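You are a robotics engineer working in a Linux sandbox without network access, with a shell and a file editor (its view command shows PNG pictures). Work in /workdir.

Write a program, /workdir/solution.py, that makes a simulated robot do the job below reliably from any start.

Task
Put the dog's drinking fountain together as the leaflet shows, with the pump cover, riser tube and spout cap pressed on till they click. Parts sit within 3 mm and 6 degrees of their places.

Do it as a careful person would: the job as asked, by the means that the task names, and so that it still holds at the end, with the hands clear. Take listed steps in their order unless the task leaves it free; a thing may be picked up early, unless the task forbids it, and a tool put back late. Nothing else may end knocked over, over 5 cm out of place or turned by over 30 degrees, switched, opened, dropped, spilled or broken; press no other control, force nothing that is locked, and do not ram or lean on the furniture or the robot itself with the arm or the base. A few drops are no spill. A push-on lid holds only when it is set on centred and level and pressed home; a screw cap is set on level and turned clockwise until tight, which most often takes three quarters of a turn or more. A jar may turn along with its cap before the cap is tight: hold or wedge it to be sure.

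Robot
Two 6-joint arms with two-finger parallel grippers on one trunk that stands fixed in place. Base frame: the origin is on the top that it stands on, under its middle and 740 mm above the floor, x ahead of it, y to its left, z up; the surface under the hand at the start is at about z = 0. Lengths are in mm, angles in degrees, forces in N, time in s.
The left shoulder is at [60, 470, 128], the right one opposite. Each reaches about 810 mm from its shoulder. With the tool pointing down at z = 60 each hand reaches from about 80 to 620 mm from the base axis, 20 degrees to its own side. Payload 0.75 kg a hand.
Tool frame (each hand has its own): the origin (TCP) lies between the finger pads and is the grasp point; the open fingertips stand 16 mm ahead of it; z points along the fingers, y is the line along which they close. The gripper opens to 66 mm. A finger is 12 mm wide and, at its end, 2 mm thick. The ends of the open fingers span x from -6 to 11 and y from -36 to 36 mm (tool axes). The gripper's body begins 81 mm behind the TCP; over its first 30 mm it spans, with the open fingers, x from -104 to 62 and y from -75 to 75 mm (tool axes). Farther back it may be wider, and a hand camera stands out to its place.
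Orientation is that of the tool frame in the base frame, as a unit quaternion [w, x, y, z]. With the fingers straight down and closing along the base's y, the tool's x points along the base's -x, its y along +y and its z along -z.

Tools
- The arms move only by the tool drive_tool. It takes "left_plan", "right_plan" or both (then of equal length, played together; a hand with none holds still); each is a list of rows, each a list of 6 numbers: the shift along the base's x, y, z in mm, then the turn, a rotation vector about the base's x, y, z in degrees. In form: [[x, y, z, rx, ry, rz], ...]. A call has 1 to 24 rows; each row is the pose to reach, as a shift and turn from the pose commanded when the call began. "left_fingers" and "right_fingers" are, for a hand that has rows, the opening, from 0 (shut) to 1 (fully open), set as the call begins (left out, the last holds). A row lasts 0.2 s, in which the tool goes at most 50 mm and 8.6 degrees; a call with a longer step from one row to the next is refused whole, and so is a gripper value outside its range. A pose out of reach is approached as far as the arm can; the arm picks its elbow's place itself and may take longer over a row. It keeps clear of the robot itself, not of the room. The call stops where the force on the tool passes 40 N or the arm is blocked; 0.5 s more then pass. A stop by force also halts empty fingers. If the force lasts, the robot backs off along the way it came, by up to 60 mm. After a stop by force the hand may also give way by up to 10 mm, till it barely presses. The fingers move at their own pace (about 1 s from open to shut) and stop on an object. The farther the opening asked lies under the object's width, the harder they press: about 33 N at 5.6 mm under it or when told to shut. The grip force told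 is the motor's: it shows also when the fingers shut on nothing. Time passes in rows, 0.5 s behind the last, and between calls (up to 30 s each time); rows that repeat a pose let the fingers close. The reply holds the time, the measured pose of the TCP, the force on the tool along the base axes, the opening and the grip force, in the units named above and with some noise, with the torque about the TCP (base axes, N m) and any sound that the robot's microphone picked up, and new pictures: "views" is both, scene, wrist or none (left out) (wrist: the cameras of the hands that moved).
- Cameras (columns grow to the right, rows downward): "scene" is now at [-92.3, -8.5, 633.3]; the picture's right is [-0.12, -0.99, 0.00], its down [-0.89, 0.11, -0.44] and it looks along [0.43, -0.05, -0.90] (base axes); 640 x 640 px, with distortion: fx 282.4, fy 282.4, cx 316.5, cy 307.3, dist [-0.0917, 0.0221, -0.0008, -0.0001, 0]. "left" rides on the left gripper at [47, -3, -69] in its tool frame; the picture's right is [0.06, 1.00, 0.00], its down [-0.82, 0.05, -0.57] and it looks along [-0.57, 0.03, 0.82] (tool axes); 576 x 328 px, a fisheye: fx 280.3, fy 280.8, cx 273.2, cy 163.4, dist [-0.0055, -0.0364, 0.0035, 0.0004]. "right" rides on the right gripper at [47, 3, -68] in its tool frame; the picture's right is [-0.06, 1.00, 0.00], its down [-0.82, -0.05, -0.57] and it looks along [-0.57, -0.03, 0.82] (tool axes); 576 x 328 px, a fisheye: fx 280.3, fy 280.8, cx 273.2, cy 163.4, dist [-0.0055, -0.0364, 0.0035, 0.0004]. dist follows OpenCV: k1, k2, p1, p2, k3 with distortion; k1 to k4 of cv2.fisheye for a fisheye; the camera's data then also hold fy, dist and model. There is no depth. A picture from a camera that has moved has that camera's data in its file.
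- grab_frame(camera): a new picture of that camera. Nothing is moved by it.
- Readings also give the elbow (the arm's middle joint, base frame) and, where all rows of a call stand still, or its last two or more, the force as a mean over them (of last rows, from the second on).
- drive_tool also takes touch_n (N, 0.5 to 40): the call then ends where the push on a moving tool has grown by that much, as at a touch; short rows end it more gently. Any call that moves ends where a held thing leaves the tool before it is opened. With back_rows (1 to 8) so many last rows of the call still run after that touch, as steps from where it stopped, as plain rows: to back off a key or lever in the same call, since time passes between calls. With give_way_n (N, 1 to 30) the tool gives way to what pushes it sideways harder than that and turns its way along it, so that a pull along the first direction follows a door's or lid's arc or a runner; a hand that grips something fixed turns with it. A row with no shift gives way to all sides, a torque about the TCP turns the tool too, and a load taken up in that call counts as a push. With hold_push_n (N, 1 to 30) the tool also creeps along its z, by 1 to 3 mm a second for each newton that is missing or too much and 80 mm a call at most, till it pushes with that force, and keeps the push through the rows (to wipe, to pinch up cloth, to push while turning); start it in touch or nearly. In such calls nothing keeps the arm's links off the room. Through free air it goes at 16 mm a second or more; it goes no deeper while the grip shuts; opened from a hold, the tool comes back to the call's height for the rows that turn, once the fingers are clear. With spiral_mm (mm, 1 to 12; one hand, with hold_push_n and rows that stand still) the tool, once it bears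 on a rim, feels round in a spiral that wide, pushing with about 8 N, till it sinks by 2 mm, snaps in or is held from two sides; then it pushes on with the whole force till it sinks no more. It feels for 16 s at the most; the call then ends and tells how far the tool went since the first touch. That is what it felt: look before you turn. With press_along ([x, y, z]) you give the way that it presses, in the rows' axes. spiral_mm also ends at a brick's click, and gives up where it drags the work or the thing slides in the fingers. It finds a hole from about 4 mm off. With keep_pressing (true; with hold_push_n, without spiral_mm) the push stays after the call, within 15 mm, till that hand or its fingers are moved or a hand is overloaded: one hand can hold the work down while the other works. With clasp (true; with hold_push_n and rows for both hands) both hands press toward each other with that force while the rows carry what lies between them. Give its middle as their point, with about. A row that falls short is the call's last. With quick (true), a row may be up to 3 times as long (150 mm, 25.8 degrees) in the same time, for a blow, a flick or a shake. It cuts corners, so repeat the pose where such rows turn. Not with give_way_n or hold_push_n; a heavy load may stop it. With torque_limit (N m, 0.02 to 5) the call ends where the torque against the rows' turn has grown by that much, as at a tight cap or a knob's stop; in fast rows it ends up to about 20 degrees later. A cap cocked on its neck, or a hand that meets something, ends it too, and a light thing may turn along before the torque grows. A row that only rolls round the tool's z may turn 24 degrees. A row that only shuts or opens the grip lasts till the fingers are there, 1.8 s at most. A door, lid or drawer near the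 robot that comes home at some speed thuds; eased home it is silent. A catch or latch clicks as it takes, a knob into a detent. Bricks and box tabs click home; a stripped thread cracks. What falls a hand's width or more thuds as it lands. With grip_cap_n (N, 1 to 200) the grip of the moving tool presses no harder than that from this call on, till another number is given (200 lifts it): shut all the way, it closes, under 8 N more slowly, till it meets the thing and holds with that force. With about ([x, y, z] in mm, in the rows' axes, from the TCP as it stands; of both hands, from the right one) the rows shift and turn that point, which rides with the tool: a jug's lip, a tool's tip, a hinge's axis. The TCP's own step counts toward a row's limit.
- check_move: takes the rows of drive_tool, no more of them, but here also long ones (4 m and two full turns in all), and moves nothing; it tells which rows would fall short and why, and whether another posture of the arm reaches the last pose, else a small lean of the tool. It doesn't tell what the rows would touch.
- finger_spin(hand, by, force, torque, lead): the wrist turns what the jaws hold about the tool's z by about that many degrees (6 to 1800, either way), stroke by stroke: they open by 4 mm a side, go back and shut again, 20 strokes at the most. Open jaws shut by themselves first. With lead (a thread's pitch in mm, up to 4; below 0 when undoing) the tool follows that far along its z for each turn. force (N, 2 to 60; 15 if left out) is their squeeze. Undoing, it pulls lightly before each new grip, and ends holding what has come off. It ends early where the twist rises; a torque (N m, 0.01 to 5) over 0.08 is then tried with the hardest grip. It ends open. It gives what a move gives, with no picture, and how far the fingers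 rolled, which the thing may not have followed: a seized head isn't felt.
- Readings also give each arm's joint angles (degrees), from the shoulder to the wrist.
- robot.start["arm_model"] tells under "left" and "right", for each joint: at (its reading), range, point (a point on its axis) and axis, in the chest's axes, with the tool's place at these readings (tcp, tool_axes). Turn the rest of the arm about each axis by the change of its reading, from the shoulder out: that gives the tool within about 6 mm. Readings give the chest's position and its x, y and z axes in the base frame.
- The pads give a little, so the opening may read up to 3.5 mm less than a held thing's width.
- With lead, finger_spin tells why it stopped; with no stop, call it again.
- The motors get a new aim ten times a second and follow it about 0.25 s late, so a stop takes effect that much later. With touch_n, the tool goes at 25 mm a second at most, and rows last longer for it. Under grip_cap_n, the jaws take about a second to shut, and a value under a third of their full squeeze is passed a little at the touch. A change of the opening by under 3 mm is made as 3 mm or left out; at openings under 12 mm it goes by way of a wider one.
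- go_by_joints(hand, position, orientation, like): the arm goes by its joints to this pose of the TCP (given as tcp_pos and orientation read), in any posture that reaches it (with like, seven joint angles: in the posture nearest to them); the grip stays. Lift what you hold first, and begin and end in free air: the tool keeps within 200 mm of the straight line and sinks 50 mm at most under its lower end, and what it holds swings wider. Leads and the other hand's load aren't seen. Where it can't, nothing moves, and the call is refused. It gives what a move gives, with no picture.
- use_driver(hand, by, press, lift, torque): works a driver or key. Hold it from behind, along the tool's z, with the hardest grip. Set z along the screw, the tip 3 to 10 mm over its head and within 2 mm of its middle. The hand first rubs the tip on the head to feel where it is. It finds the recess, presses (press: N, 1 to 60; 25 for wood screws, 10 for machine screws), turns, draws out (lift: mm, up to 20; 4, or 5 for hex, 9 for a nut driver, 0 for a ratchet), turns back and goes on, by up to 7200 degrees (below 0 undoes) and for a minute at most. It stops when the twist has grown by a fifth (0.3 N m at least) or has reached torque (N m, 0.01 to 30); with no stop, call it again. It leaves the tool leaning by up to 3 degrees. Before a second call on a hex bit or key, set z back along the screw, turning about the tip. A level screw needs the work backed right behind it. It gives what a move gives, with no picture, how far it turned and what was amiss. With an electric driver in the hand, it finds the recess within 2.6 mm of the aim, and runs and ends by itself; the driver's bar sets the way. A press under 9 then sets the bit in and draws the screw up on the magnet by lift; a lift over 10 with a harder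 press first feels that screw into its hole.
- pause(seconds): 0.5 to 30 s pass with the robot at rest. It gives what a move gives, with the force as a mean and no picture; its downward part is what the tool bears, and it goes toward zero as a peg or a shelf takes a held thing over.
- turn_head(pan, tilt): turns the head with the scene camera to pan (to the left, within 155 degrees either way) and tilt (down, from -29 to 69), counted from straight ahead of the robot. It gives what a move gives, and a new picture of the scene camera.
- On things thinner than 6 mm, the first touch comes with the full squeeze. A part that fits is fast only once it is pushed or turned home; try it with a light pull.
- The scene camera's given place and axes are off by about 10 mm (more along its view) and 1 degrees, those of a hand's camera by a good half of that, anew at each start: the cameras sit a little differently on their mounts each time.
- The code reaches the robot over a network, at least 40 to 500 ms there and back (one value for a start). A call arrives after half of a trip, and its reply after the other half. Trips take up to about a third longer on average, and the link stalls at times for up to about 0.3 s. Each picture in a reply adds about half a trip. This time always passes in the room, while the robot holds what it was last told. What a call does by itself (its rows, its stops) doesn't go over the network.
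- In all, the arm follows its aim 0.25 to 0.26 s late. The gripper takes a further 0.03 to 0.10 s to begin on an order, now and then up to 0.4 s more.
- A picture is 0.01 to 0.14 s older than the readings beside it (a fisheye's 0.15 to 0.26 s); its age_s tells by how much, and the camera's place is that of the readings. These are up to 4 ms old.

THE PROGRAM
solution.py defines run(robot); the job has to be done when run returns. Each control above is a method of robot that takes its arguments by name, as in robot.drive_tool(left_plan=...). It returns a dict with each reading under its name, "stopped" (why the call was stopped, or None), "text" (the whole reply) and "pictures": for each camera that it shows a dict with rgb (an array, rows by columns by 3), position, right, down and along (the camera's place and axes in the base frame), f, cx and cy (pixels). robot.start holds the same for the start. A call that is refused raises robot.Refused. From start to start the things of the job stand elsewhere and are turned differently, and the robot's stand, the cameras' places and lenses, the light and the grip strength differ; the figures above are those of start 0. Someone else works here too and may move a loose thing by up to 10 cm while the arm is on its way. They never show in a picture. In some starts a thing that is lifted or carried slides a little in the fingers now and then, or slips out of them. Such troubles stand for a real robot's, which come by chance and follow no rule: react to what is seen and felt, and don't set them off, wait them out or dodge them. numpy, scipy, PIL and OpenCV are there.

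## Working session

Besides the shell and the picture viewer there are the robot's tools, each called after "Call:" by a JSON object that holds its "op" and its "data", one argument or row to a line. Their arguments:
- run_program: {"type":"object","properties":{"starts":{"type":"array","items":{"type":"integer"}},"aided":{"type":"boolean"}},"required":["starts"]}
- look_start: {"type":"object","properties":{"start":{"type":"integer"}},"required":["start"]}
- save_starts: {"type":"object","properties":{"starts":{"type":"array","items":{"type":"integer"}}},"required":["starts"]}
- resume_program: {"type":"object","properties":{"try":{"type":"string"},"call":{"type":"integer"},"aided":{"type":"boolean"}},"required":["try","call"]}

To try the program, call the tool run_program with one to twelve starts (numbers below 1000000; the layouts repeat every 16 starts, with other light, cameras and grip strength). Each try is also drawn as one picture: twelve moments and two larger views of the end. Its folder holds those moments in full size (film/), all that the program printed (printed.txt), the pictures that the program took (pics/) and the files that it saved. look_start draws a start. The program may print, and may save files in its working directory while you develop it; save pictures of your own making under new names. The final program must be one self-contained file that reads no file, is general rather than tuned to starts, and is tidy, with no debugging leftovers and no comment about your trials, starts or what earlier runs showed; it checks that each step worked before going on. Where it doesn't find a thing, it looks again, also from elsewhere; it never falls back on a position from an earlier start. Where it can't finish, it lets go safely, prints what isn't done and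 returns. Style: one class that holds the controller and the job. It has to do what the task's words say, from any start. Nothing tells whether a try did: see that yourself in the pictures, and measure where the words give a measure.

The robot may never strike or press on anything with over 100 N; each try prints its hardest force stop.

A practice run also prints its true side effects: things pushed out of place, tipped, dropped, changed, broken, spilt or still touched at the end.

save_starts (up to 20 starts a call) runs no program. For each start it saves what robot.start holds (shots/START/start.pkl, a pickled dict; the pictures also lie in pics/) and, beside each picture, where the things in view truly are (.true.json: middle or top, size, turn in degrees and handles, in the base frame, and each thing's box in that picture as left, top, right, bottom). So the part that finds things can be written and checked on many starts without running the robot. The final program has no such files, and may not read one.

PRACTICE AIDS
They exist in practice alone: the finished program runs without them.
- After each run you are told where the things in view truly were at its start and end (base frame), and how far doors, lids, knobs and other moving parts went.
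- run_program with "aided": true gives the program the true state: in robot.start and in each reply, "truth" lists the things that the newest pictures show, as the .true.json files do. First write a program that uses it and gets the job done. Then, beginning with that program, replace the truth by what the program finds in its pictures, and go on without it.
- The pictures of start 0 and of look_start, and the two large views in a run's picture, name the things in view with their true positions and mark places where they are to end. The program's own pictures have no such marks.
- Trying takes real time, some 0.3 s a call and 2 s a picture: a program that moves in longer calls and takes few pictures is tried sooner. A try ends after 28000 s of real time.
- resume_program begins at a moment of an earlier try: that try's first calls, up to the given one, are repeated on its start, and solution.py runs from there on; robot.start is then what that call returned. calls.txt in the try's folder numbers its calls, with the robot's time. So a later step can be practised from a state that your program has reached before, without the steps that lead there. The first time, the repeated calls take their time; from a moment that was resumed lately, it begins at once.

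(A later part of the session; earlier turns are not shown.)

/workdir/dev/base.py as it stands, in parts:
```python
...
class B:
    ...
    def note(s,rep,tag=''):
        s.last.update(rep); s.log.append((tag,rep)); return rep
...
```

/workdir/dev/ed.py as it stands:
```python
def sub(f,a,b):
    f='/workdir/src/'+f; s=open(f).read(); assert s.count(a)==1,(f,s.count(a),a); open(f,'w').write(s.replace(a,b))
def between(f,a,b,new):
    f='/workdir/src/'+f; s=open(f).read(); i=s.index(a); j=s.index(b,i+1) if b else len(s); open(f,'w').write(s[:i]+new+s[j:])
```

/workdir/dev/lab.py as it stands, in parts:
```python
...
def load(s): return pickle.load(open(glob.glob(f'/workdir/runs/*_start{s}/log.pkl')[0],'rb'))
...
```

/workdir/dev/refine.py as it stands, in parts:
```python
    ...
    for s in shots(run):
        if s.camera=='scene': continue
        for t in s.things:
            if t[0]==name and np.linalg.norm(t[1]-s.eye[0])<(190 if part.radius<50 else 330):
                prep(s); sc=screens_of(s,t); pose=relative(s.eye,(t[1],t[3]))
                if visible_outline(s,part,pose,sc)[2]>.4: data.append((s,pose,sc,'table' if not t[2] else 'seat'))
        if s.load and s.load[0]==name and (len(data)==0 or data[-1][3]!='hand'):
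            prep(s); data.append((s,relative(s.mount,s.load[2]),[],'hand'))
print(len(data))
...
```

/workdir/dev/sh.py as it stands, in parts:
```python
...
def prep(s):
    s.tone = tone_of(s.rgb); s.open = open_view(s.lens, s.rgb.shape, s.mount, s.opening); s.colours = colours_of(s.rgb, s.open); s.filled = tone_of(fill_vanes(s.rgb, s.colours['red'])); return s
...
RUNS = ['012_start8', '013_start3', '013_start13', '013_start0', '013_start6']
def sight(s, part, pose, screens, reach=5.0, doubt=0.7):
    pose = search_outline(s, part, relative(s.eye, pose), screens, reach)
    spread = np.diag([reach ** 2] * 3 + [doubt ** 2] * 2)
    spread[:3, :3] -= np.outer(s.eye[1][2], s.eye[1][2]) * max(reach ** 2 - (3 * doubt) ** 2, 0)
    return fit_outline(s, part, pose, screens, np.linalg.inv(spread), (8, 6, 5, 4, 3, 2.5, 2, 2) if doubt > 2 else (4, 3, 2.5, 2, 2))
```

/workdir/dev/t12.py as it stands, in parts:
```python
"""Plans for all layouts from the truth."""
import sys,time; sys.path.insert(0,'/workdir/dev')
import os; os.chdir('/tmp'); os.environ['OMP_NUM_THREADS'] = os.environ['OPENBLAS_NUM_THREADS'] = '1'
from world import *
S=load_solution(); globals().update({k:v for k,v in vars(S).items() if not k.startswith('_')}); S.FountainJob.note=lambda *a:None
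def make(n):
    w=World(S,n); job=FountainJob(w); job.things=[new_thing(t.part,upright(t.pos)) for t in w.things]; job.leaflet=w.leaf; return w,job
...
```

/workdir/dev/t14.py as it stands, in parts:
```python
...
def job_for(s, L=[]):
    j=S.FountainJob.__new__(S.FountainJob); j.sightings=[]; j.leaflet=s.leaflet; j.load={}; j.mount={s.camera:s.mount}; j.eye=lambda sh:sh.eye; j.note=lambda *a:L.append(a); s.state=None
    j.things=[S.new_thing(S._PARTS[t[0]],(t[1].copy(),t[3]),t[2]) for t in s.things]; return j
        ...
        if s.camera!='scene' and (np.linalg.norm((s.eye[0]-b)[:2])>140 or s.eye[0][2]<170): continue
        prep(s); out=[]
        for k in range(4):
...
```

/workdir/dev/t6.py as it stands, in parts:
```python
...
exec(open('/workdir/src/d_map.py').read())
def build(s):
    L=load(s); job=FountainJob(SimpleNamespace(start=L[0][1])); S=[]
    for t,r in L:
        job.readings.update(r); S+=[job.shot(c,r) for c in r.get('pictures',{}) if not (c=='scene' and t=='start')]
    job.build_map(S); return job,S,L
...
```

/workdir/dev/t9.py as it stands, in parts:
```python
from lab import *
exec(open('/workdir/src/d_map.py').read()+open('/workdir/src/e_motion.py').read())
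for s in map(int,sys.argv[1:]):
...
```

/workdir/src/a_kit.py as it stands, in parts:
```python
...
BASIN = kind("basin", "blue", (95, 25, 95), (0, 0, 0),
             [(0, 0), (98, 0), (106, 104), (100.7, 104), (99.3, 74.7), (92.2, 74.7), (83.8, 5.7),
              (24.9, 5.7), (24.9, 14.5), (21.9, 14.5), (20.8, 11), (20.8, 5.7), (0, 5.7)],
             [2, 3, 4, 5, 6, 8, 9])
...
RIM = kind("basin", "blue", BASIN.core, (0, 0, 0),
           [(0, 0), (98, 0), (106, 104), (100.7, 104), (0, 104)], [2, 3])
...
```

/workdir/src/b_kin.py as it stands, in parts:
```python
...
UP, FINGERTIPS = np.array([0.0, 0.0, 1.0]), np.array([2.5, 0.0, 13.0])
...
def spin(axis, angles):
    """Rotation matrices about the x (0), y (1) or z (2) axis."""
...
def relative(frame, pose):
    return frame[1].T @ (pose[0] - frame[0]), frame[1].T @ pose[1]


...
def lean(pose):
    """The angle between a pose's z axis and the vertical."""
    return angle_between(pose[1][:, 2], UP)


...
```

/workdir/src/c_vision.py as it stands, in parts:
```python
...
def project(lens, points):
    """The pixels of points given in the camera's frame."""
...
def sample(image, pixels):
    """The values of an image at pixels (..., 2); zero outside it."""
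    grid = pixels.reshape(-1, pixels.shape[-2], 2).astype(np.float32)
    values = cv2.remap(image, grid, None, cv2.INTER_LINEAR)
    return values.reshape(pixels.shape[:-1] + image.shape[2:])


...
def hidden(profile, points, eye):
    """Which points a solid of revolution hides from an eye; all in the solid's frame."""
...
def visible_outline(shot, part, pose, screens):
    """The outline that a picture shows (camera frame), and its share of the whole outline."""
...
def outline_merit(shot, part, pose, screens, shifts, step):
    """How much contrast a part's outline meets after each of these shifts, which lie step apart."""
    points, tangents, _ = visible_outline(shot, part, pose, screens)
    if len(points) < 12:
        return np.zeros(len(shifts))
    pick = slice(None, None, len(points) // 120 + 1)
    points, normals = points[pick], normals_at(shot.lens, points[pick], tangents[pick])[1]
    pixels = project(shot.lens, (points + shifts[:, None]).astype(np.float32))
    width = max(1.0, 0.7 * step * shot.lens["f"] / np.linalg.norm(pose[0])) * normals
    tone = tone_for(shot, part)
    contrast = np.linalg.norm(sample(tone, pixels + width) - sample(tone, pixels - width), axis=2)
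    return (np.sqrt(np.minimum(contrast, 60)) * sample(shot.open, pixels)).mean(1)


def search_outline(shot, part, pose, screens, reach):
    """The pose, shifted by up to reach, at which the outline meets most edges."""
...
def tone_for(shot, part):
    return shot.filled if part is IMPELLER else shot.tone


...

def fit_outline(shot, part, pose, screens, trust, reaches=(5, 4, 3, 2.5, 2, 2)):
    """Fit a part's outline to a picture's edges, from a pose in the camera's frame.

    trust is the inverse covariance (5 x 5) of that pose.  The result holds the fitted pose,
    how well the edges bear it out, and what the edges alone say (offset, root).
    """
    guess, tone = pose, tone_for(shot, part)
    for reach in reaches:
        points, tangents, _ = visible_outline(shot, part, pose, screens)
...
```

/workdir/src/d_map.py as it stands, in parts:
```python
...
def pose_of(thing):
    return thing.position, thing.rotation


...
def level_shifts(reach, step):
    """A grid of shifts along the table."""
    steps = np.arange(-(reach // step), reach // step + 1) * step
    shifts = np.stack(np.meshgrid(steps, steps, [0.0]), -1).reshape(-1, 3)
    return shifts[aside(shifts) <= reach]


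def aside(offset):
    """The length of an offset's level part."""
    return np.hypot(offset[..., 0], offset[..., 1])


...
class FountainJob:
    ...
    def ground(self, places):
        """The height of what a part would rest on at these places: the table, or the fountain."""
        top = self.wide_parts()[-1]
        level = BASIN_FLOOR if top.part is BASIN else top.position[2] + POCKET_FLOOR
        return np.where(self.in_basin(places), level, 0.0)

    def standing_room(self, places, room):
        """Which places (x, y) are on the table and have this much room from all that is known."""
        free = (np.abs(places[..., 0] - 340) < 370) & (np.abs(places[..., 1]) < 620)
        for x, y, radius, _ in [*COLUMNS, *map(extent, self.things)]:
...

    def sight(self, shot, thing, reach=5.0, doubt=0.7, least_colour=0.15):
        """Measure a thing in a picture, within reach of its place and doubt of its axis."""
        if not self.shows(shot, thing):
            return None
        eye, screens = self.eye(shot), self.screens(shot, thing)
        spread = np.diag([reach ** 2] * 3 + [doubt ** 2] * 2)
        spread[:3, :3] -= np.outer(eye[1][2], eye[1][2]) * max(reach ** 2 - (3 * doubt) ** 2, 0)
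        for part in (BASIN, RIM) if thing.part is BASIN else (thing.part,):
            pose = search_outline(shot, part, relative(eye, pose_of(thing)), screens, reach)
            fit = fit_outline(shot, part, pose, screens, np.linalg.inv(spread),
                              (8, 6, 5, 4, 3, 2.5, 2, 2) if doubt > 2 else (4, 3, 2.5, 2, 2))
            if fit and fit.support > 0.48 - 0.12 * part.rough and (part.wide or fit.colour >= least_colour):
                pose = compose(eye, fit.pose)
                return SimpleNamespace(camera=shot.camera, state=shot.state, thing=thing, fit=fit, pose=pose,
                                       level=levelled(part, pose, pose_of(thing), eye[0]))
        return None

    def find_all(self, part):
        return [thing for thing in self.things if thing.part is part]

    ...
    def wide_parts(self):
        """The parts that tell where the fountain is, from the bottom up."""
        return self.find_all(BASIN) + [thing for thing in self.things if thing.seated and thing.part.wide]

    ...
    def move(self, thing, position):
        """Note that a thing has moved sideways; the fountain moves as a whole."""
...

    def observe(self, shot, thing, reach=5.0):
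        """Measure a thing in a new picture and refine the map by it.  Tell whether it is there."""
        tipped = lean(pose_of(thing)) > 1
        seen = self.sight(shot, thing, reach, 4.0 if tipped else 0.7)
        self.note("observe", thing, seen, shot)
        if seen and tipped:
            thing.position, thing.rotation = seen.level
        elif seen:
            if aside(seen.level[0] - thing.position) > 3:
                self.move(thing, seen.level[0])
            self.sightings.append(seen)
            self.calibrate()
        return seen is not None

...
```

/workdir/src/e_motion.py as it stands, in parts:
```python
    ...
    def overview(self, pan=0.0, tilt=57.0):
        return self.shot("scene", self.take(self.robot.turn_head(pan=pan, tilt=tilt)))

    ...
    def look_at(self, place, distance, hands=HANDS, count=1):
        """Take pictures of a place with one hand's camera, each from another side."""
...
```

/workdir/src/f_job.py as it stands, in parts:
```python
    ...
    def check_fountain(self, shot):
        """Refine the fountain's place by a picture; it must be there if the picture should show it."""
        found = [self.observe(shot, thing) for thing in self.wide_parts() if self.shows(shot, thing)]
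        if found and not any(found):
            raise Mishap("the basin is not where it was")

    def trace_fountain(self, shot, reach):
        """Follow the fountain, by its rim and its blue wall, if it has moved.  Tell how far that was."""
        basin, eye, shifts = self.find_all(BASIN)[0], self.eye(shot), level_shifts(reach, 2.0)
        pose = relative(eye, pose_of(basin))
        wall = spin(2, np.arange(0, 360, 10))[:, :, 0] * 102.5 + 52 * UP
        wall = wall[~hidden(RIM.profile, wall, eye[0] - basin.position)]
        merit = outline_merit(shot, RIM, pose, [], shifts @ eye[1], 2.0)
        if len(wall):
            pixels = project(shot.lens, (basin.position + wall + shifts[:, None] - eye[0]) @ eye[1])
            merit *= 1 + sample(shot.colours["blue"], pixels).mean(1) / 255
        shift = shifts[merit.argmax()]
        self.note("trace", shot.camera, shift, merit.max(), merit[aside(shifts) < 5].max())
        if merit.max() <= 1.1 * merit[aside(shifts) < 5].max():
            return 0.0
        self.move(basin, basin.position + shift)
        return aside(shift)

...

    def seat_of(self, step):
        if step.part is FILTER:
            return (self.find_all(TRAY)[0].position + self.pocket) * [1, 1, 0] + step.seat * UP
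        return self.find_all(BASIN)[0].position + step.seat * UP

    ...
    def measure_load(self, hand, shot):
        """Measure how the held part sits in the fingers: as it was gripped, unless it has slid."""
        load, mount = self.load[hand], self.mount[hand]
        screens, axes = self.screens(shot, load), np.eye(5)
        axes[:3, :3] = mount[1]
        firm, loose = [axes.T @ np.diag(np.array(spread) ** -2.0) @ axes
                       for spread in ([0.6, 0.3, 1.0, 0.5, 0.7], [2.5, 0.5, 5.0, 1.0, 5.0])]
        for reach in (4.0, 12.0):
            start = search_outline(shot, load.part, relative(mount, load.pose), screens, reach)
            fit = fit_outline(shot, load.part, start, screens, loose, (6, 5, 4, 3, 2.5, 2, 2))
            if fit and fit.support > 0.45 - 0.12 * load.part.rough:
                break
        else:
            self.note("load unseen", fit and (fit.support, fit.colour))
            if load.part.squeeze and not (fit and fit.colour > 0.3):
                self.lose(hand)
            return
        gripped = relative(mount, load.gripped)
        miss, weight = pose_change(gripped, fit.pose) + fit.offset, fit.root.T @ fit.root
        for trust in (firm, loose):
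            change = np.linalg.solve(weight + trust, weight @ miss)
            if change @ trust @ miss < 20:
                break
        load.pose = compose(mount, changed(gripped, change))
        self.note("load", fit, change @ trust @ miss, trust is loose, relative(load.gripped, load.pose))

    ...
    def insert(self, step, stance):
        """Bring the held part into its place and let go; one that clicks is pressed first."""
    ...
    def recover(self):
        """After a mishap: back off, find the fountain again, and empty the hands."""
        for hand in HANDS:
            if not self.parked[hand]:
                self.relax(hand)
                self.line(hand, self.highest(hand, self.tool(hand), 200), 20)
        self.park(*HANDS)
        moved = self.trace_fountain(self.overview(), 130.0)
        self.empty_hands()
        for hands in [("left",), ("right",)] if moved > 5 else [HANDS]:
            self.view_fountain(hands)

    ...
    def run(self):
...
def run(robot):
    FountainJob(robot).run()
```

```bash
cd /workdir && python3 - <<'E'
import sys; sys.path.insert(0,'/workdir/dev')
from ed import *
between('f_job.py','    def trace_fountain','    def seat_of','''    def trace_fountain(self):
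        """Follow the fountain with the head, by its rim and its blue wall.  Tell whether it has moved."""
        shot, basin, shifts = self.overview(), self.find_all(BASIN)[0], level_shifts(150, 2.5)
        eye = self.eye(shot)
        wall = spin(2, np.arange(0, 360, 10))[:, :, 0] * 102.5 + 52 * UP
        wall = basin.position + wall[~hidden(RIM.profile, wall, eye[0] - basin.position)]
        blue = sample(shot.colours["blue"], project(shot.lens, (wall + shifts[:, None] - eye[0]) @ eye[1]))
        merit = outline_merit(shot, RIM, relative(eye, pose_of(basin)), [], shifts @ eye[1], 2.5)
        merit *= 1 + blue.mean(1) / 255
        self.note("trace", shifts[merit.argmax()], merit.max(), merit[aside(shifts) < 10].max())
        if merit.max() < 1.1 * merit[aside(shifts) < 10].max():
            return False
        self.move(basin, basin.position + shifts[merit.argmax()])
        return True

    def view_fountain(self, hands):
        """Measure the fountain from above with one of these hands."""
        for shot in self.look_at(self.find_all(BASIN)[0].position + 90 * UP, 220, hands):
            self.observe(shot, self.wide_parts()[-1], 20.0)
            self.check_fountain(shot)
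            return shot
        return None

''')
sub('f_job.py','''        moved = self.trace_fountain(self.overview(), 130.0)
''','''        moved = self.trace_fountain()
''')
sub('f_job.py','if moved > 5 else','if moved else')
sub('d_map.py','''        seen = self.sight(shot, thing, reach, 4.0 if tipped else 0.7)
''','''        seen = self.sight(shot, thing, reach, 4.0 if tipped else 0.6 + reach / 20)
''')
s=open('/workdir/dev/t14.py').read()
s=s[:s.index("        prep(s); out=[]")]+'''        if s.camera=='scene': continue
        prep(s); out=[]
        for k in range(6):
            L=[]; j=job_for(s,L); d=spin(2,rng.uniform(0,360))[:,0]*[0,8,12,16,30,60][k]; top=j.wide_parts()[-1]; b=top.position.copy(); j.move(top,top.position+d)
            r=j.sight(s,top,20.,1.6); out.append(r and (round(float(np.linalg.norm(r.level[0]-b)),1),round(float(r.fit.support),2)))
        print(run[-7:],s.n,(s.eye[0]-b).round(),[t[0][-4:] for t in s.things if t[2]][-1:],out)
'''
open('/workdir/dev/t14.py','w').write(s)
E
dev/build.sh; cd dev; python3 t14.py
```

```text
1893 solution.py
_start8 171 [-28. -37. 171.] ['ller'] [(0.3, 0.78), (0.3, 0.77), (2.0, 0.54), (0.3, 0.77), (5.9, 0.67), None]
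_start8 347 [-30. -39. 242.] ['tube'] [(0.5, 0.91), (0.5, 0.91), (0.5, 0.91), (0.5, 0.85), (7.1, 0.6), None]
_start8 404 [-35.  63. 128.] ['tray'] [(0.4, 0.93), (0.5, 0.88), (0.5, 0.88), (0.6, 0.79), None, None]
_start8 454 [ -4.   4. 145.] ['lter'] [(1.8, 0.96), (1.9, 0.94), (1.9, 1.0), (1.9, 1.0), (4.0, 0.87), None]
_start8 509 [ 15. -85. 146.] ['lter'] [(1.0, 0.94), (0.9, 0.91), (1.0, 0.88), (1.0, 0.86), None, None]
_start8 571 [-15. -46. 139.] [' lid'] [(0.4, 0.91), (0.4, 0.91), (0.4, 0.91), (0.5, 0.9), None, None]
_start8 673 [-32. -42. 144.] [' cap'] [(2.2, 0.92), (2.2, 0.9), (2.2, 0.88), (2.1, 0.87), None, None]
_start3 134 [-28. -37. 173.] ['ller'] [(0.3, 0.78), (0.3, 0.79), (0.3, 0.78), (1.6, 0.6), None, None]
_start3 268 [-27. -38. 244.] ['tube'] [(0.1, 0.9), (0.1, 0.91), (0.1, 0.89), (0.1, 0.85), None, None]
_start3 318 [-36.  58. 126.] ['tray'] [(0.6, 0.79), (0.5, 0.8), None, (2.9, 0.59), (6.4, 0.47), None]
_start3 360 [-10.   1. 139.] ['lter'] [(3.8, 0.53), (6.8, 0.7), (2.8, 0.95), (2.1, 0.62), None, None]
_start3 398 [ -2.  -5. 134.] ['lter'] [(2.4, 0.98), None, (2.4, 1.0), (2.3, 0.98), (14.9, 0.55), None]
_start3 441 [ 17. -45. 132.] [' lid'] [(0.9, 0.85), (0.9, 0.86), (0.9, 0.86), (0.9, 0.86), None, None]
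_start3 513 [-27. -39. 162.] [' cap'] [(0.8, 0.93), (0.8, 0.9), (0.8, 0.91), (0.8, 0.87), None, None]
start13 274 [-21. -27. 220.] ['tube'] [(0.2, 0.88), (0.2, 0.87), (0.2, 0.86), (0.2, 0.83), (20.4, 0.54), None]
start13 320 [-37.  62. 121.] ['tray'] [(2.7, 0.64), (2.8, 0.69), (2.9, 0.69), (2.8, 0.6), None, None]
start13 360 [ 69.  94. 130.] ['lter'] [(2.3, 0.72), (2.9, 0.7), (4.5, 0.59), (5.1, 0.58), None, None]
start13 428 [-65. -60. 112.] ['lter'] [(2.2, 0.81), (2.2, 0.83), (2.2, 0.74), (4.5, 0.65), None, None]
start13 468 [-23. -26. 111.] [' lid'] [(0.4, 0.89), (0.4, 0.87), (0.4, 0.87), (0.4, 0.88), None, None]
start13 541 [-21. -26. 134.] [' cap'] [(0.9, 0.91), (0.8, 0.89), (0.8, 0.88), (0.9, 0.86), None, None]
```

```bash
cd /workdir && python3 - <<'E'
import sys; sys.path.insert(0,'/workdir/dev')
from ed import *
between('c_vision.py','def fit_outline','        points, tangents, _ = visible_outline(shot, part, pose, screens)\n        if len(points) < 12:\n            return None','''def fit_outline(shot, part, guess, screens, within, trust, rough):
    """Fit a part's outline to a picture's edges, within so far of a guess in the camera's frame.

    trust is the inverse covariance (5 x 5) of the guess; rough tells that its axis is in doubt.
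    The result holds the fitted pose, how well the edges bear it out, and what the edges alone
    say (offset, root).
    """
    pose, tone = search_outline(shot, part, guess, screens, within), tone_for(shot, part)
    for reach in (8, 6, 5, 4, 3, 2.5, 2, 2) if rough else (5, 4, 3, 2.5, 2, 2):
''')
sub('d_map.py','''            pose = search_outline(shot, part, relative(eye, pose_of(thing)), screens, reach)
            fit = fit_outline(shot, part, pose, screens, np.linalg.inv(spread),
                              (8, 6, 5, 4, 3, 2.5, 2, 2) if doubt > 2 else (4, 3, 2.5, 2, 2))
''','''            fit = fit_outline(shot, part, relative(eye, pose_of(thing)), screens, reach,
                              np.linalg.inv(spread), rough=doubt > 2)
''')
sub('f_job.py','''            start = search_outline(shot, load.part, relative(mount, load.pose), screens, reach)
            fit = fit_outline(shot, load.part, start, screens, loose, (6, 5, 4, 3, 2.5, 2, 2))
''','''            fit = fit_outline(shot, load.part, relative(mount, load.pose), screens, reach, loose, reach > 5)
''')
sub('d_map.py','''            if aside(seen.level[0] - thing.position) > 3:''','''            if aside(seen.level[0] - thing.position) > (5 if thing.seated else 3):''')
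sub('f_job.py','''            self.observe(shot, self.wide_parts()[-1], 20.0)
            self.check_fountain(shot)
''','''            top = self.wide_parts()[-1]
            found = [seen for reach in (5.0, 12.0, 20.0) if (seen := self.sight(shot, top, reach, 1.0))]
            best = max(found, key=lambda seen: seen.fit.support, default=None)
            if best and aside(best.level[0] - top.position) > 4:
                self.move(top, best.level[0])
            self.check_fountain(shot)
''')
between('d_map.py','    def observe(','        self.note("observe"','''    def observe(self, shot, thing):
        """Measure a thing in a new picture and refine the map by it.  Tell whether it is there."""
        tipped = lean(pose_of(thing)) > 1
        seen = self.sight(shot, thing, 5.0, 4.0 if tipped else 0.7)
''')
s=open('/workdir/dev/t14.py').read()
s=s.replace("r=j.sight(s,top,20.,1.6);","r=max([x for q in (5.,12.,20.) if (x:=j.sight(s,top,q,1.))],key=lambda x:x.fit.support,default=None);")
open('/workdir/dev/t14.py','w').write(s)
s=open('/workdir/dev/sh.py').read()
s=s[:s.index('def sight(')]+'''def sight(s, part, pose, screens, reach=5.0, doubt=0.7):
    spread = np.diag([reach ** 2] * 3 + [doubt ** 2] * 2)
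    spread[:3, :3] -= np.outer(s.eye[1][2], s.eye[1][2]) * max(reach ** 2 - (3 * doubt) ** 2, 0)
    return fit_outline(s, part, relative(s.eye, pose), screens, reach, np.linalg.inv(spread), doubt > 2)
'''
open('/workdir/dev/sh.py','w').write(s)
s=open('/workdir/dev/t6.py').read()
s=s.replace("def build(s):","FountainJob.note=lambda *a:None\ndef build(s):")
open('/workdir/dev/t6.py','w').write(s)
E
dev/build.sh; cd dev; export OMP_NUM_THREADS=1 OPENBLAS_NUM_THREADS=1; (python3 t14.py; python3 t6.py 16 17 18 19 20 21 ) > /tmp/o1 2>&1 & python3 t6.py 22 23 24 25 26 27 28 29 30 31 > /tmp/o2 2>&1; wait; cat /tmp/o1 /tmp/o2
```

```text
1896 solution.py
_start8 171 [-28. -37. 171.] ['ller'] [(0.3, 0.79), (0.3, 0.78), (0.3, 0.77), (0.3, 0.77), (7.6, 0.58), None]
_start8 347 [-30. -39. 242.] ['tube'] [(0.5, 0.91), (0.5, 0.91), (0.5, 0.91), (0.5, 0.85), (6.8, 0.58), None]
_start8 404 [-35.  63. 128.] ['tray'] [(0.4, 0.93), (0.5, 0.88), (0.4, 0.88), (0.6, 0.76), None, None]
_start8 454 [ -4.   4. 145.] ['lter'] [(1.8, 0.96), (1.9, 0.95), (1.9, 1.0), (1.9, 1.0), (3.2, 0.82), None]
_start8 509 [ 15. -85. 146.] ['lter'] [(1.0, 0.94), (0.9, 0.9), (1.0, 0.89), (1.0, 0.85), None, None]
_start8 571 [-15. -46. 139.] [' lid'] [(0.4, 0.91), (0.4, 0.91), (0.4, 0.91), (0.5, 0.9), None, None]
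_start8 673 [-32. -42. 144.] [' cap'] [(2.2, 0.92), (2.2, 0.9), (2.2, 0.88), (2.1, 0.87), (3.9, 0.53), None]
_start3 134 [-28. -37. 173.] ['ller'] [(0.3, 0.8), (0.3, 0.79), (0.2, 0.78), (0.3, 0.8), None, None]
_start3 268 [-27. -38. 244.] ['tube'] [(0.1, 0.91), (0.1, 0.9), (0.1, 0.89), (0.1, 0.86), None, None]
_start3 318 [-36.  58. 126.] ['tray'] [(0.6, 0.79), (0.5, 0.8), (3.4, 0.58), (2.9, 0.61), None, None]
_start3 360 [-10.   1. 139.] ['lter'] [(2.4, 0.88), (6.7, 0.62), (2.6, 0.95), (2.4, 0.62), None, None]
_start3 398 [ -2.  -5. 134.] ['lter'] [(2.3, 0.98), (2.8, 0.72), (2.3, 1.0), (2.3, 0.96), (14.5, 0.62), None]
_start3 441 [ 17. -45. 132.] [' lid'] [(0.9, 0.85), (0.9, 0.86), (0.9, 0.86), (0.9, 0.86), None, None]
_start3 513 [-27. -39. 162.] [' cap'] [(0.8, 0.93), (0.8, 0.91), (0.8, 0.91), (0.8, 0.87), None, None]
start13 274 [-21. -27. 220.] ['tube'] [(0.2, 0.88), (0.2, 0.87), (0.2, 0.87), (0.2, 0.83), (20.1, 0.5), None]
start13 320 [-37.  62. 121.] ['tray'] [(1.2, 0.77), (1.2, 0.85), (1.2, 0.83), (1.4, 0.65), None, None]
start13 360 [ 69.  94. 130.] ['lter'] [(2.3, 0.71), (2.8, 0.69), (5.8, 0.74), (3.8, 0.62), None, None]
start13 428 [-65. -60. 112.] ['lter'] [(2.2, 0.91), (2.2, 0.84), (2.2, 0.82), (4.5, 0.68), None, None]
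start13 468 [-23. -26. 111.] [' lid'] [(0.4, 0.89), (0.4, 0.87), (0.4, 0.88), (0.4, 0.88), None, None]
start13 541 [-21. -26. 134.] [' cap'] [(0.9, 0.91), (0.8, 0.89), (0.8, 0.88), (0.9, 0.87), None, None]
16  basin:4.6/12 pump:3.1/6 eller:4.6/4 leeve:5.8/6  tray:5.6/10 ilter:2.8/4 ilter:4.8/6 l lid:4.4/6 cover:4.4/7  tube:4.5/11 t cap:4.9/5 leaf [ 6. -1.] -2 15
17  basin:3.1/12 pump:3.6/6 leeve:3.5/6  tray:3.6/11 ilter:3.0/8 ilter:2.9/9 l lid:2.0/5 cover:3.2/9  tube:2.2/6 t cap:3.4/6 eller:3.1/5 leaf [-3.  4.] 0 14
18  basin:3.0/10 pump:2.7/4 eller:2.7/3 leeve:3.1/11  tray:2.7/14 ilter:2.9/8 ilter:2.0/6 l lid:3.4/5 cover:2.1/9  tube:3.4/7 t cap:1.6/5 leaf [1. 1.] -1 16
19  basin:5.4/10 pump:2.9/3 eller:3.7/6 leeve:5.5/5  tray:6.4/8 ilter:4.1/9 ilter:5.8/5 l lid:5.3/6 cover:4.4/6  tube:4.6/5 t cap:4.4/9 leaf [ 4. -2.] -2 16
20  basin:2.9/11 pump:3.0/7 eller:3.4/9 leeve:4.2/10  tray:5.1/12 ilter:3.8/8 ilter:2.1/9 l lid:2.6/4 cover:3.3/8  tube:1.5/6 t cap:3.0/8 leaf [-4.  2.] 1 18
21  basin:1.6/12 pump:2.1/2 eller:1.3/4 leeve:2.0/7  tray:1.1/12 ilter:4.4/5 ilter:3.8/7 l lid:4.3/4 cover:0.1/7  tube:3.2/7 t cap:1.1/3 leaf [-3. -1.] 0 16
22  basin:6.4/13 pump:5.1/4 eller:8.5/6 leeve:8.8/9  tray:10.6/11 ilter:4.5/7 ilter:3.4/4 l lid:7.2/6 cover:7.3/7  tube:8.1/9 t cap:8.7/6 leaf [ 1. -5.] -1 17
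23  basin:1.4/13 pump:0.9/8 eller:0.4/5 leeve:2.4/7  tray:0.9/11 ilter:2.5/6 ilter:2.6/8 l lid:3.9/6 cover:0.3/7  tube:3.4/8 t cap:0.4/5 leaf [-3. -1.] 0 17
24  basin:3.4/10 pump:2.9/4 eller:4.8/7 leeve:5.4/7  tray:7.5/10 ilter:5.2/5 ilter:3.5/5 l lid:4.1/7 cover:4.6/6  tube:4.2/9 t cap:6.4/9 leaf [ 1. -4.] -1 16
25  basin:4.2/10 pump:4.5/3 eller:4.6/6 leeve:5.4/8  tray:4.1/14 ilter:3.6/5 ilter:4.7/9 l lid:4.6/6 cover:3.8/5  tube:4.8/7 t cap:4.0/8 leaf [ 4. -1.] -1 16
26  basin:2.0/12 pump:2.4/3 eller:1.4/7 leeve:1.9/6  tray:2.4/11 ilter:1.9/7 ilter:2.4/8 l lid:2.6/5 cover:2.7/6  tube:1.9/6 t cap:2.3/8 leaf [-5.  1.] 0 17
27  basin:2.9/10 pump:2.2/5 eller:2.7/5 leeve:2.2/9  tray:1.4/10 ilter:3.8/6 ilter:3.9/11 l lid:3.2/3 cover:3.2/7  tube:2.7/8 t cap:2.3/7 leaf [-0.  0.] 0 16
28  basin:3.9/12 pump:4.7/6 eller:5.0/6 leeve:4.8/5  tray:4.9/10 ilter:3.7/9 ilter:3.2/9 l lid:3.2/6 cover:3.6/7  tube:4.2/6 t cap:3.7/3 leaf [-1.  5.] 0 18
29  basin:3.1/12 pump:2.3/4 eller:2.8/9 leeve:3.9/6  tray:3.6/10 ilter:1.8/7 ilter:3.7/6 l lid:2.6/9 cover:3.4/7  tube:3.7/8 t cap:3.4/5 leaf [2. 1.] 0 18
30  basin:6.3/11 pump:5.4/4 eller:5.2/4 leeve:5.5/6  tray:5.1/11 ilter:6.5/9 ilter:5.0/5 l lid:7.4/4 cover:4.5/3  tube:6.9/8 t cap:4.5/5 leaf [3. 3.] 0 18
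31  basin:3.7/12 pump:3.1/6 eller:1.2/6 leeve:3.8/10  tray:5.4/12 ilter:3.2/5 ilter:4.6/6 l lid:7.8/5 cover:5.0/5  tube:5.7/7 t cap:1.1/5 leaf [3. 7.] 1 16
```

```bash
cd /workdir && cat > /tmp/jobs.txt <<'E'
6 1 move:impeller:94:180 move:tray:80 slide:cap:8:0
1 1 move:riser:80:90 move:lid:100 move:filter:60
2 1 basin:pump:60 basin:tray:80 basin:cap:90
4 1 slip:pump:high:90 slip:cover:lift slip:tray:high slip:filter:in
7 1 slip:riser:in:90 slip:cap:in:180 basin:filter:50
10 1 slip:tray:in slip:lid:in slip:impeller:seat
11 1 basin:impeller:12 basin:riser:7 basin:lid:30 slip:filter:high:180
12 1 slip:foam:in slip:pump:in:90 slip:cap:in
E
time (cat /tmp/jobs.txt | xargs -P2 -L1 timeout 280 python3 dev/play.py)
```

```text
1_1_move-riser-80-90_move-lid-100_move-filter-60: calls 226 wall 41 unfitted ['foam sleeve', 'filter tray', 'carbon filter', 'carbon filter', 'steel lid', 'pump cover', 'riser tube', 'spout cap', 'pump impeller'] unused [['move', 'riser', '80', '90'], ['move', 'lid', '100'], ['move', 'filter', '60']]
  [95] right out of reach [ 51.  55.  12.  11. 119. -31.]
  th the impeller: the basin is not where it was. | Trouble with the impeller: the basin is not where it was. | Trouble with the impeller: the basin is not where it was. | Trouble with the impeller: the basin is not where it was. | Trouble with the impeller: the basin is not where it was. | Trouble with the impeller: the basin is not where it was. | Trouble with the impeller: the basin is not where it was. | Trouble with the impeller: the basin is not where it was. | Trouble with the impeller: the basin is not where it was. | Giving up: the impeller could not be fitted. | Not fitted: impeller, pump cover, foam sleeve, riser tube, filter tray, carbon filter, carbon filter, steel lid, spout cap.
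6_1_move-impeller-94-180_move-tray-80_slide-cap-8-0: calls 746 wall 72 unfitted [] unused []
  [71] SHOVE pump impeller by [-27. -90.   0.] lean 180 | [463] SHOVE filter tray by [35. 72.  0.] lean 0 | [678] SLIDE spout cap
  Trouble with the impeller: the impeller is not where it was. | Trouble with the filter tray: the filter tray is not where it was. | The fountain is put together.
2_1_basin-pump-60_basin-tray-80_basin-cap-90: calls 681 wall 68 unfitted ['filter tray', 'carbon filter', 'carbon filter', 'steel lid', 'spout cap'] unused [['basin', 'cap', '90']]
  [48] SHOVE fountain basin by [-55. -18.   0.] lean 0 | [451] SHOVE fountain basin by [-78.  19.   0.] lean 0
   filter: no free pocket is to be seen in the tray. | Trouble with the carbon filter: no free pocket is to be seen in the tray. | Trouble with the carbon filter: no free pocket is to be seen in the tray. | Trouble with the carbon filter: no free pocket is to be seen in the tray. | Trouble with the carbon filter: no free pocket is to be seen in the tray. | Trouble with the carbon filter: no free pocket is to be seen in the tray. | Trouble with the carbon filter: no free pocket is to be seen in the tray. | Trouble with the carbon filter: no free pocket is to be seen in the tray. | Giving up: the carbon filter could not be fitted. | Not fitted: carbon filter, carbon filter, steel lid, spout cap.
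4_1_slip-pump-high-90_slip-cover-lift_slip-tray-high_slip-filter-in: calls 806 wall 80 unfitted [] unused []
  [47] fountain pump falls 107 | [47] SLIP fountain pump -> [ 462. -165.   20.] lean 90 | [251] pump cover falls 15 | [251] SLIP pump cover -> [269.  62.   0.] lean 0 | [497] filter tray falls 108 | [497] SLIP filter tray -> [439. 255.   0.] lean 0 | [588] carbon filter falls 162 | [588] SLIP carbon filter -> [312. -46.  86.] lean 0
  Trouble with the pump: the pump slipped out of the fingers. | Trouble with the pump cover: the pump cover slipped out of the fingers. | Trouble with the filter tray: the filter tray slipped out of the fingers. | Trouble with the carbon filter: the carbon filter slipped out of the fingers. | The fountain is put together.
7_1_slip-riser-in-90_slip-cap-in-180_basin-filter-50: calls 448 wall 63 unfitted ['filter tray', 'carbon filter', 'carbon filter', 'steel lid', 'riser tube', 'spout cap'] unused [['slip', 'cap', 'in', '180'], ['basin', 'filter', '50']]
  [315] riser tube falls 124 | [315] SLIP riser tube -> [281. -99.  55.] lean 90
  s. | Trouble with the riser tube: the basin is not where it was. | Trouble with the riser tube: the basin is not where it was. | Trouble with the riser tube: the basin is not where it was. | Trouble with the riser tube: the basin is not where it was. | Trouble with the riser tube: the basin is not where it was. | Trouble with the riser tube: the basin is not where it was. | Trouble with the riser tube: the basin is not where it was. | Trouble with the riser tube: the basin is not where it was. | Trouble with the riser tube: the basin is not where it was. | Giving up: the riser tube could not be fitted. | Not fitted: riser tube, filter tray, carbon filter, carbon filter, steel lid, spout cap.
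10_1_slip-tray-in_slip-lid-in_slip-impeller-seat: calls 200 wall 34 unfitted ['pump impeller', 'foam sleeve', 'filter tray', 'carbon filter', 'carbon filter', 'steel lid', 'pump cover', 'riser tube', 'spout cap'] unused [['slip', 'tray', 'in'], ['slip', 'lid', 'in']]
  [90] pump impeller falls 146 | [90] SLIP pump impeller -> [289. -35.  46.] lean 0
  th the impeller: the basin is not where it was. | Trouble with the impeller: the basin is not where it was. | Trouble with the impeller: the basin is not where it was. | Trouble with the impeller: the basin is not where it was. | Trouble with the impeller: the basin is not where it was. | Trouble with the impeller: the basin is not where it was. | Trouble with the impeller: the basin is not where it was. | Trouble with the impeller: the basin is not where it was. | Trouble with the impeller: the basin is not where it was. | Giving up: the impeller could not be fitted. | Not fitted: impeller, pump cover, foam sleeve, riser tube, filter tray, carbon filter, carbon filter, steel lid, spout cap.
11_1_basin-impeller-12_basin-riser-7_basin-lid-30_slip-filter-high-180: calls 766 wall 79 unfitted ['steel lid', 'spout cap'] unused []
  [85] SHOVE fountain basin by [-6. 10.  0.] lean 0 | [242] SHOVE fountain basin by [ 0. -7.  0.] lean 0 | [335] carbon filter falls 121 | [335] SLIP carbon filter -> [ 139. -295.   18.] lean 180 | [544] SHOVE fountain basin by [23. 19.  0.] lean 0
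  not where it was. | Trouble with the spout cap: the basin is not where it was. | Trouble with the spout cap: the basin is not where it was. | Trouble with the spout cap: the basin is not where it was. | Trouble with the spout cap: the basin is not where it was. | Trouble with the spout cap: the basin is not where it was. | Trouble with the spout cap: the basin is not where it was. | Trouble with the spout cap: the basin is not where it was. | Trouble with the spout cap: the basin is not where it was. | Trouble with the spout cap: the basin is not where it was. | Trouble with the spout cap: the basin is not where it was. | Giving up: the spout cap could not be fitted. | Not fitted: spout cap.
real	7m48.746s
user	11m54.490s
sys	0m5.019s
```

```bash
cd /tmp/play; f(){ cut -c1-210 $1*/mylog.txt | grep -v "press\|aimed\|down\|rests\|grip\|snap" | awk -v a=$2 -F'[][]' '$2>=a' | head -$3; echo; }; f 1_1_move 60 22; f 2_1_basin 445 24; f 7_1_slip 310 14; f 10_1_slip 85 14; f 11_1_basin 535 30
```

```text
[68] placed pump [ 0.1  0.6 -0.2] lean 0.15 sup 0.67 col 1.0 true [-0.   0.6  0.   0. ]
[68] state 68 impeller
[68] plan impeller right tilts -10.0 -10.0 yaws 175 15 cost 12.56 
[73] route gap 19.55 corners 3 [array([ 254.4, -484.4,  230. ]), array([ 134.1, -419.2,  238.3]), array([481.2, -45.5,  78.1])]
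[79] observe impeller 0.83 [ 0.4 -0.5  5.5]
[91] load sup 0.88 chi 4.03 SLID [ 2.1 -0.1  3.7] [-7.3  0.1]
[91] route gap 18.41 corners 3 [array([480.6, -46.1,  80.8]), array([ 446.1, -119.4,  180.7]), array([341. , -37.5, 156.4])]
[94]    WORLD right out of reach [ 51.  55.  12.  11. 119. -31.]
[95]   !! drive_tool {'out of reach': 'True'}
[95] MISHAP the right hand was stopped on its way
[101] trace [-102.5   25.     0. ] 5.75 4.51
[102] load sup 0.91 chi 4.49 SLID [ 2.4 -0.1  3.8] [-7.7  0.1]
[105] load sup 0.93 chi 4.69 SLID [ 2.4 -0.1  4. ] [-7.9  0.1]
[116] observe impeller 1.0 [-0.4 -0.1  5.2]
[123] observe basin UNSEEN
[123] MISHAP the basin is not where it was
[128] trace [0. 0. 0.] 5.74 5.74
[131] observe basin UNSEEN
[131] MISHAP the basin is not where it was
[136] trace [0. 0. 0.] 5.75 5.75
[140] observe basin UNSEEN
[140] MISHAP the basin is not where it was

[450]    WORLD SHOVE fountain basin by [-78.  19.   0.] lean 0
[481] observe basin UNSEEN
[481] MISHAP the basin is not where it was
[487] trace [-77.5  17.5   0. ] 5.54 4.09
[503] placed filter tray UNSEEN col 0.43 true [ 78.  -20.2  -0.3   0. ]
[523] tips [-0.3 -0.1 -0.2] 1.4
[526] placed filter tray [ 0.2 -2.4 -1.3] lean 2.84 sup 0.54 col 0.5 true [ 78.  -20.2  -0.3   0. ]
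[526] state 526 carbon filter
[529] pocket 309.0 46.13 0.36 0.67
[529] MISHAP no free pocket is to be seen in the tray
[535] trace [2.5 0.  0. ] 5.7 5.7
[541] pocket 296.75 41.34 1.34 0.68
[541] MISHAP no free pocket is to be seen in the tray
[546] trace [2.5 0.  0. ] 5.74 5.74
[552] pocket 324.25 41.41 0.23 0.77
[552] MISHAP no free pocket is to be seen in the tray
[557] trace [2.5 0.  0. ] 5.73 5.73
[563] pocket 298.75 41.19 0.45 0.72
[563] MISHAP no free pocket is to be seen in the tray
[568] trace [2.5 0.  0. ] 5.9 5.9
[574] pocket 324.25 41.41 0.51 0.66
[574] MISHAP no free pocket is to be seen in the tray
[579] trace [2.5 0.  0. ] 5.85 5.85
[585] observe filter tray UNSEEN

[314]    WORLD riser tube falls 124
[314]    WORLD SLIP riser tube -> [281. -99.  55.] lean 90
[315] MISHAP the riser tube slipped out of the fingers
[320] trace [-60.  55.   0.] 5.36 4.98
[335] inspect [289.9 -69.1   5.7] riser tube NONE true [317.3 -97.4  45.4  90. ] []
[343] inspect [289.8 -69.    5.7] riser tube mid [ 329.1 -113.6   37. ] lean 125.84 head -137.44 true [317.3 -97.4  45.4  90. ] [((7.1), 135, -120)]
[343] MISHAP the riser tube cannot be reached
[349] trace [-57.5  55.    0. ] 5.38 4.79
[352] observe basin UNSEEN
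[352] MISHAP the basin is not where it was
[357] trace [0. 0. 0.] 5.47 5.47
[360] observe basin UNSEEN
[360] MISHAP the basin is not where it was
[365] trace [-2.5  0.   0. ] 5.48 5.48

[87] route gap 43.71 corners 3 [array([468.7, -51.2,  80.9]), array([ 424.2, -157.2,  230.4]), array([289.9, -31.6, 230. ])]
[89]    WORLD pump impeller falls 146
[89]    WORLD SLIP pump impeller -> [289. -35.  46.] lean 0
[90] MISHAP the impeller slipped out of the fingers
[95] trace [-57.5  17.5   0. ] 5.49 4.1
[99] observe basin UNSEEN
[99] MISHAP the basin is not where it was
[104] trace [0. 0. 0.] 5.45 5.45
[108] observe basin UNSEEN
[108] MISHAP the basin is not where it was
[113] trace [0. 0. 0.] 5.43 5.43
[116] observe basin UNSEEN
[116] MISHAP the basin is not where it was
[121] trace [0. 0. 0.] 5.43 5.43

[543]    WORLD SHOVE fountain basin by [23. 19.  0.] lean 0
[570] placed steel lid [-0.5  0.4  0.8] lean 0.03 sup 0.67 col 0.95 true [-23.5 -18.9   0.7   0. ]
[570] state 570 spout cap
[570] plan spout cap left tilts 0.0 0.0 yaws 315 295 cost 0.0 
[624] placed spout cap [-3.3  5.6 -5.9] lean 0.13 sup 0.76 col 0.71 true [-26.4 -13.6  -5.7   0. ]
[635] tips [-0.1 -0.2 -0.6] 0.1
[649] tips [-0.1  0.   0.4] 0.9
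[654] MISHAP the spout cap does not click
[660] trace [-32.5   2.5   0. ] 5.84 3.61
[663] observe steel lid UNSEEN
[663] MISHAP the basin is not where it was
[668] trace [0. 0. 0.] 5.84 5.84
[672] observe steel lid UNSEEN
[672] MISHAP the basin is not where it was
[677] trace [0. 0. 0.] 5.85 5.85
[680] observe steel lid UNSEEN
[680] MISHAP the basin is not where it was
[685] trace [0. 0. 0.] 5.86 5.86
[688] observe steel lid UNSEEN
[688] MISHAP the basin is not where it was
[693] trace [0. 0. 0.] 5.86 5.86
[697] observe steel lid UNSEEN
[697] MISHAP the basin is not where it was
[703] trace [0. 0. 0.] 5.87 5.87
[706] observe steel lid UNSEEN
[706] MISHAP the basin is not where it was
[711] trace [0. 0. 0.] 5.85 5.85
[714] observe steel lid UNSEEN
[714] MISHAP the basin is not where it was
[719] trace [0. 0. 0.] 5.85 5.85
```

```bash
cd /workdir; ls; wc -l src/*.py dev/*.py; cat dev/build.sh
```

```text
dev
pics
runs
shots
solution.py
src
start0
    98 src/a_kit.py
   158 src/b_kin.py
   311 src/c_vision.py
   442 src/d_map.py
   374 src/e_motion.py
   403 src/f_job.py
   110 src/z_dev.py
    23 dev/an1.py
    24 dev/an2.py
    18 dev/an3.py
    24 dev/an4.py
    19 dev/an5.py
    21 dev/an6.py
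    41 dev/base.py
    17 dev/cmdlog.py
    11 dev/crop.py
    16 dev/e1.py
    21 dev/e2.py
    18 dev/e3.py
    28 dev/e4.py
    13 dev/e5.py
     9 dev/e6.py
     4 dev/ed.py
    23 dev/fake.py
    66 dev/fitfing.py
    18 dev/fitlid.py
    84 dev/fitprof.py
    30 dev/kin.py
    28 dev/lab.py
    14 dev/mont.py
    16 dev/moves.py
    28 dev/play.py
    14 dev/prof0.py
    38 dev/refine.py
    23 dev/replay.py
    34 dev/sh.py
    18 dev/st.py
    14 dev/t1.py
    12 dev/t11.py
    21 dev/t12.py
    18 dev/t13.py
    23 dev/t14.py
    67 dev/t2.py
    29 dev/t3.py
    16 dev/t4.py
     6 dev/t5.py
    16 dev/t6.py
    10 dev/t7.py
    16 dev/t8.py
    18 dev/t9.py
    76 dev/vis.py
   221 dev/world.py
  3200 total
#!/bin/bash
cd /workdir/src; cat [a-f]_*.py > ../solution.py
[ "$1" = final ] || cat z_dev.py $1 >> ../solution.py
cd ..; python3 -c "import ast;ast.parse(open('solution.py').read())" && wc -l solution.py
```

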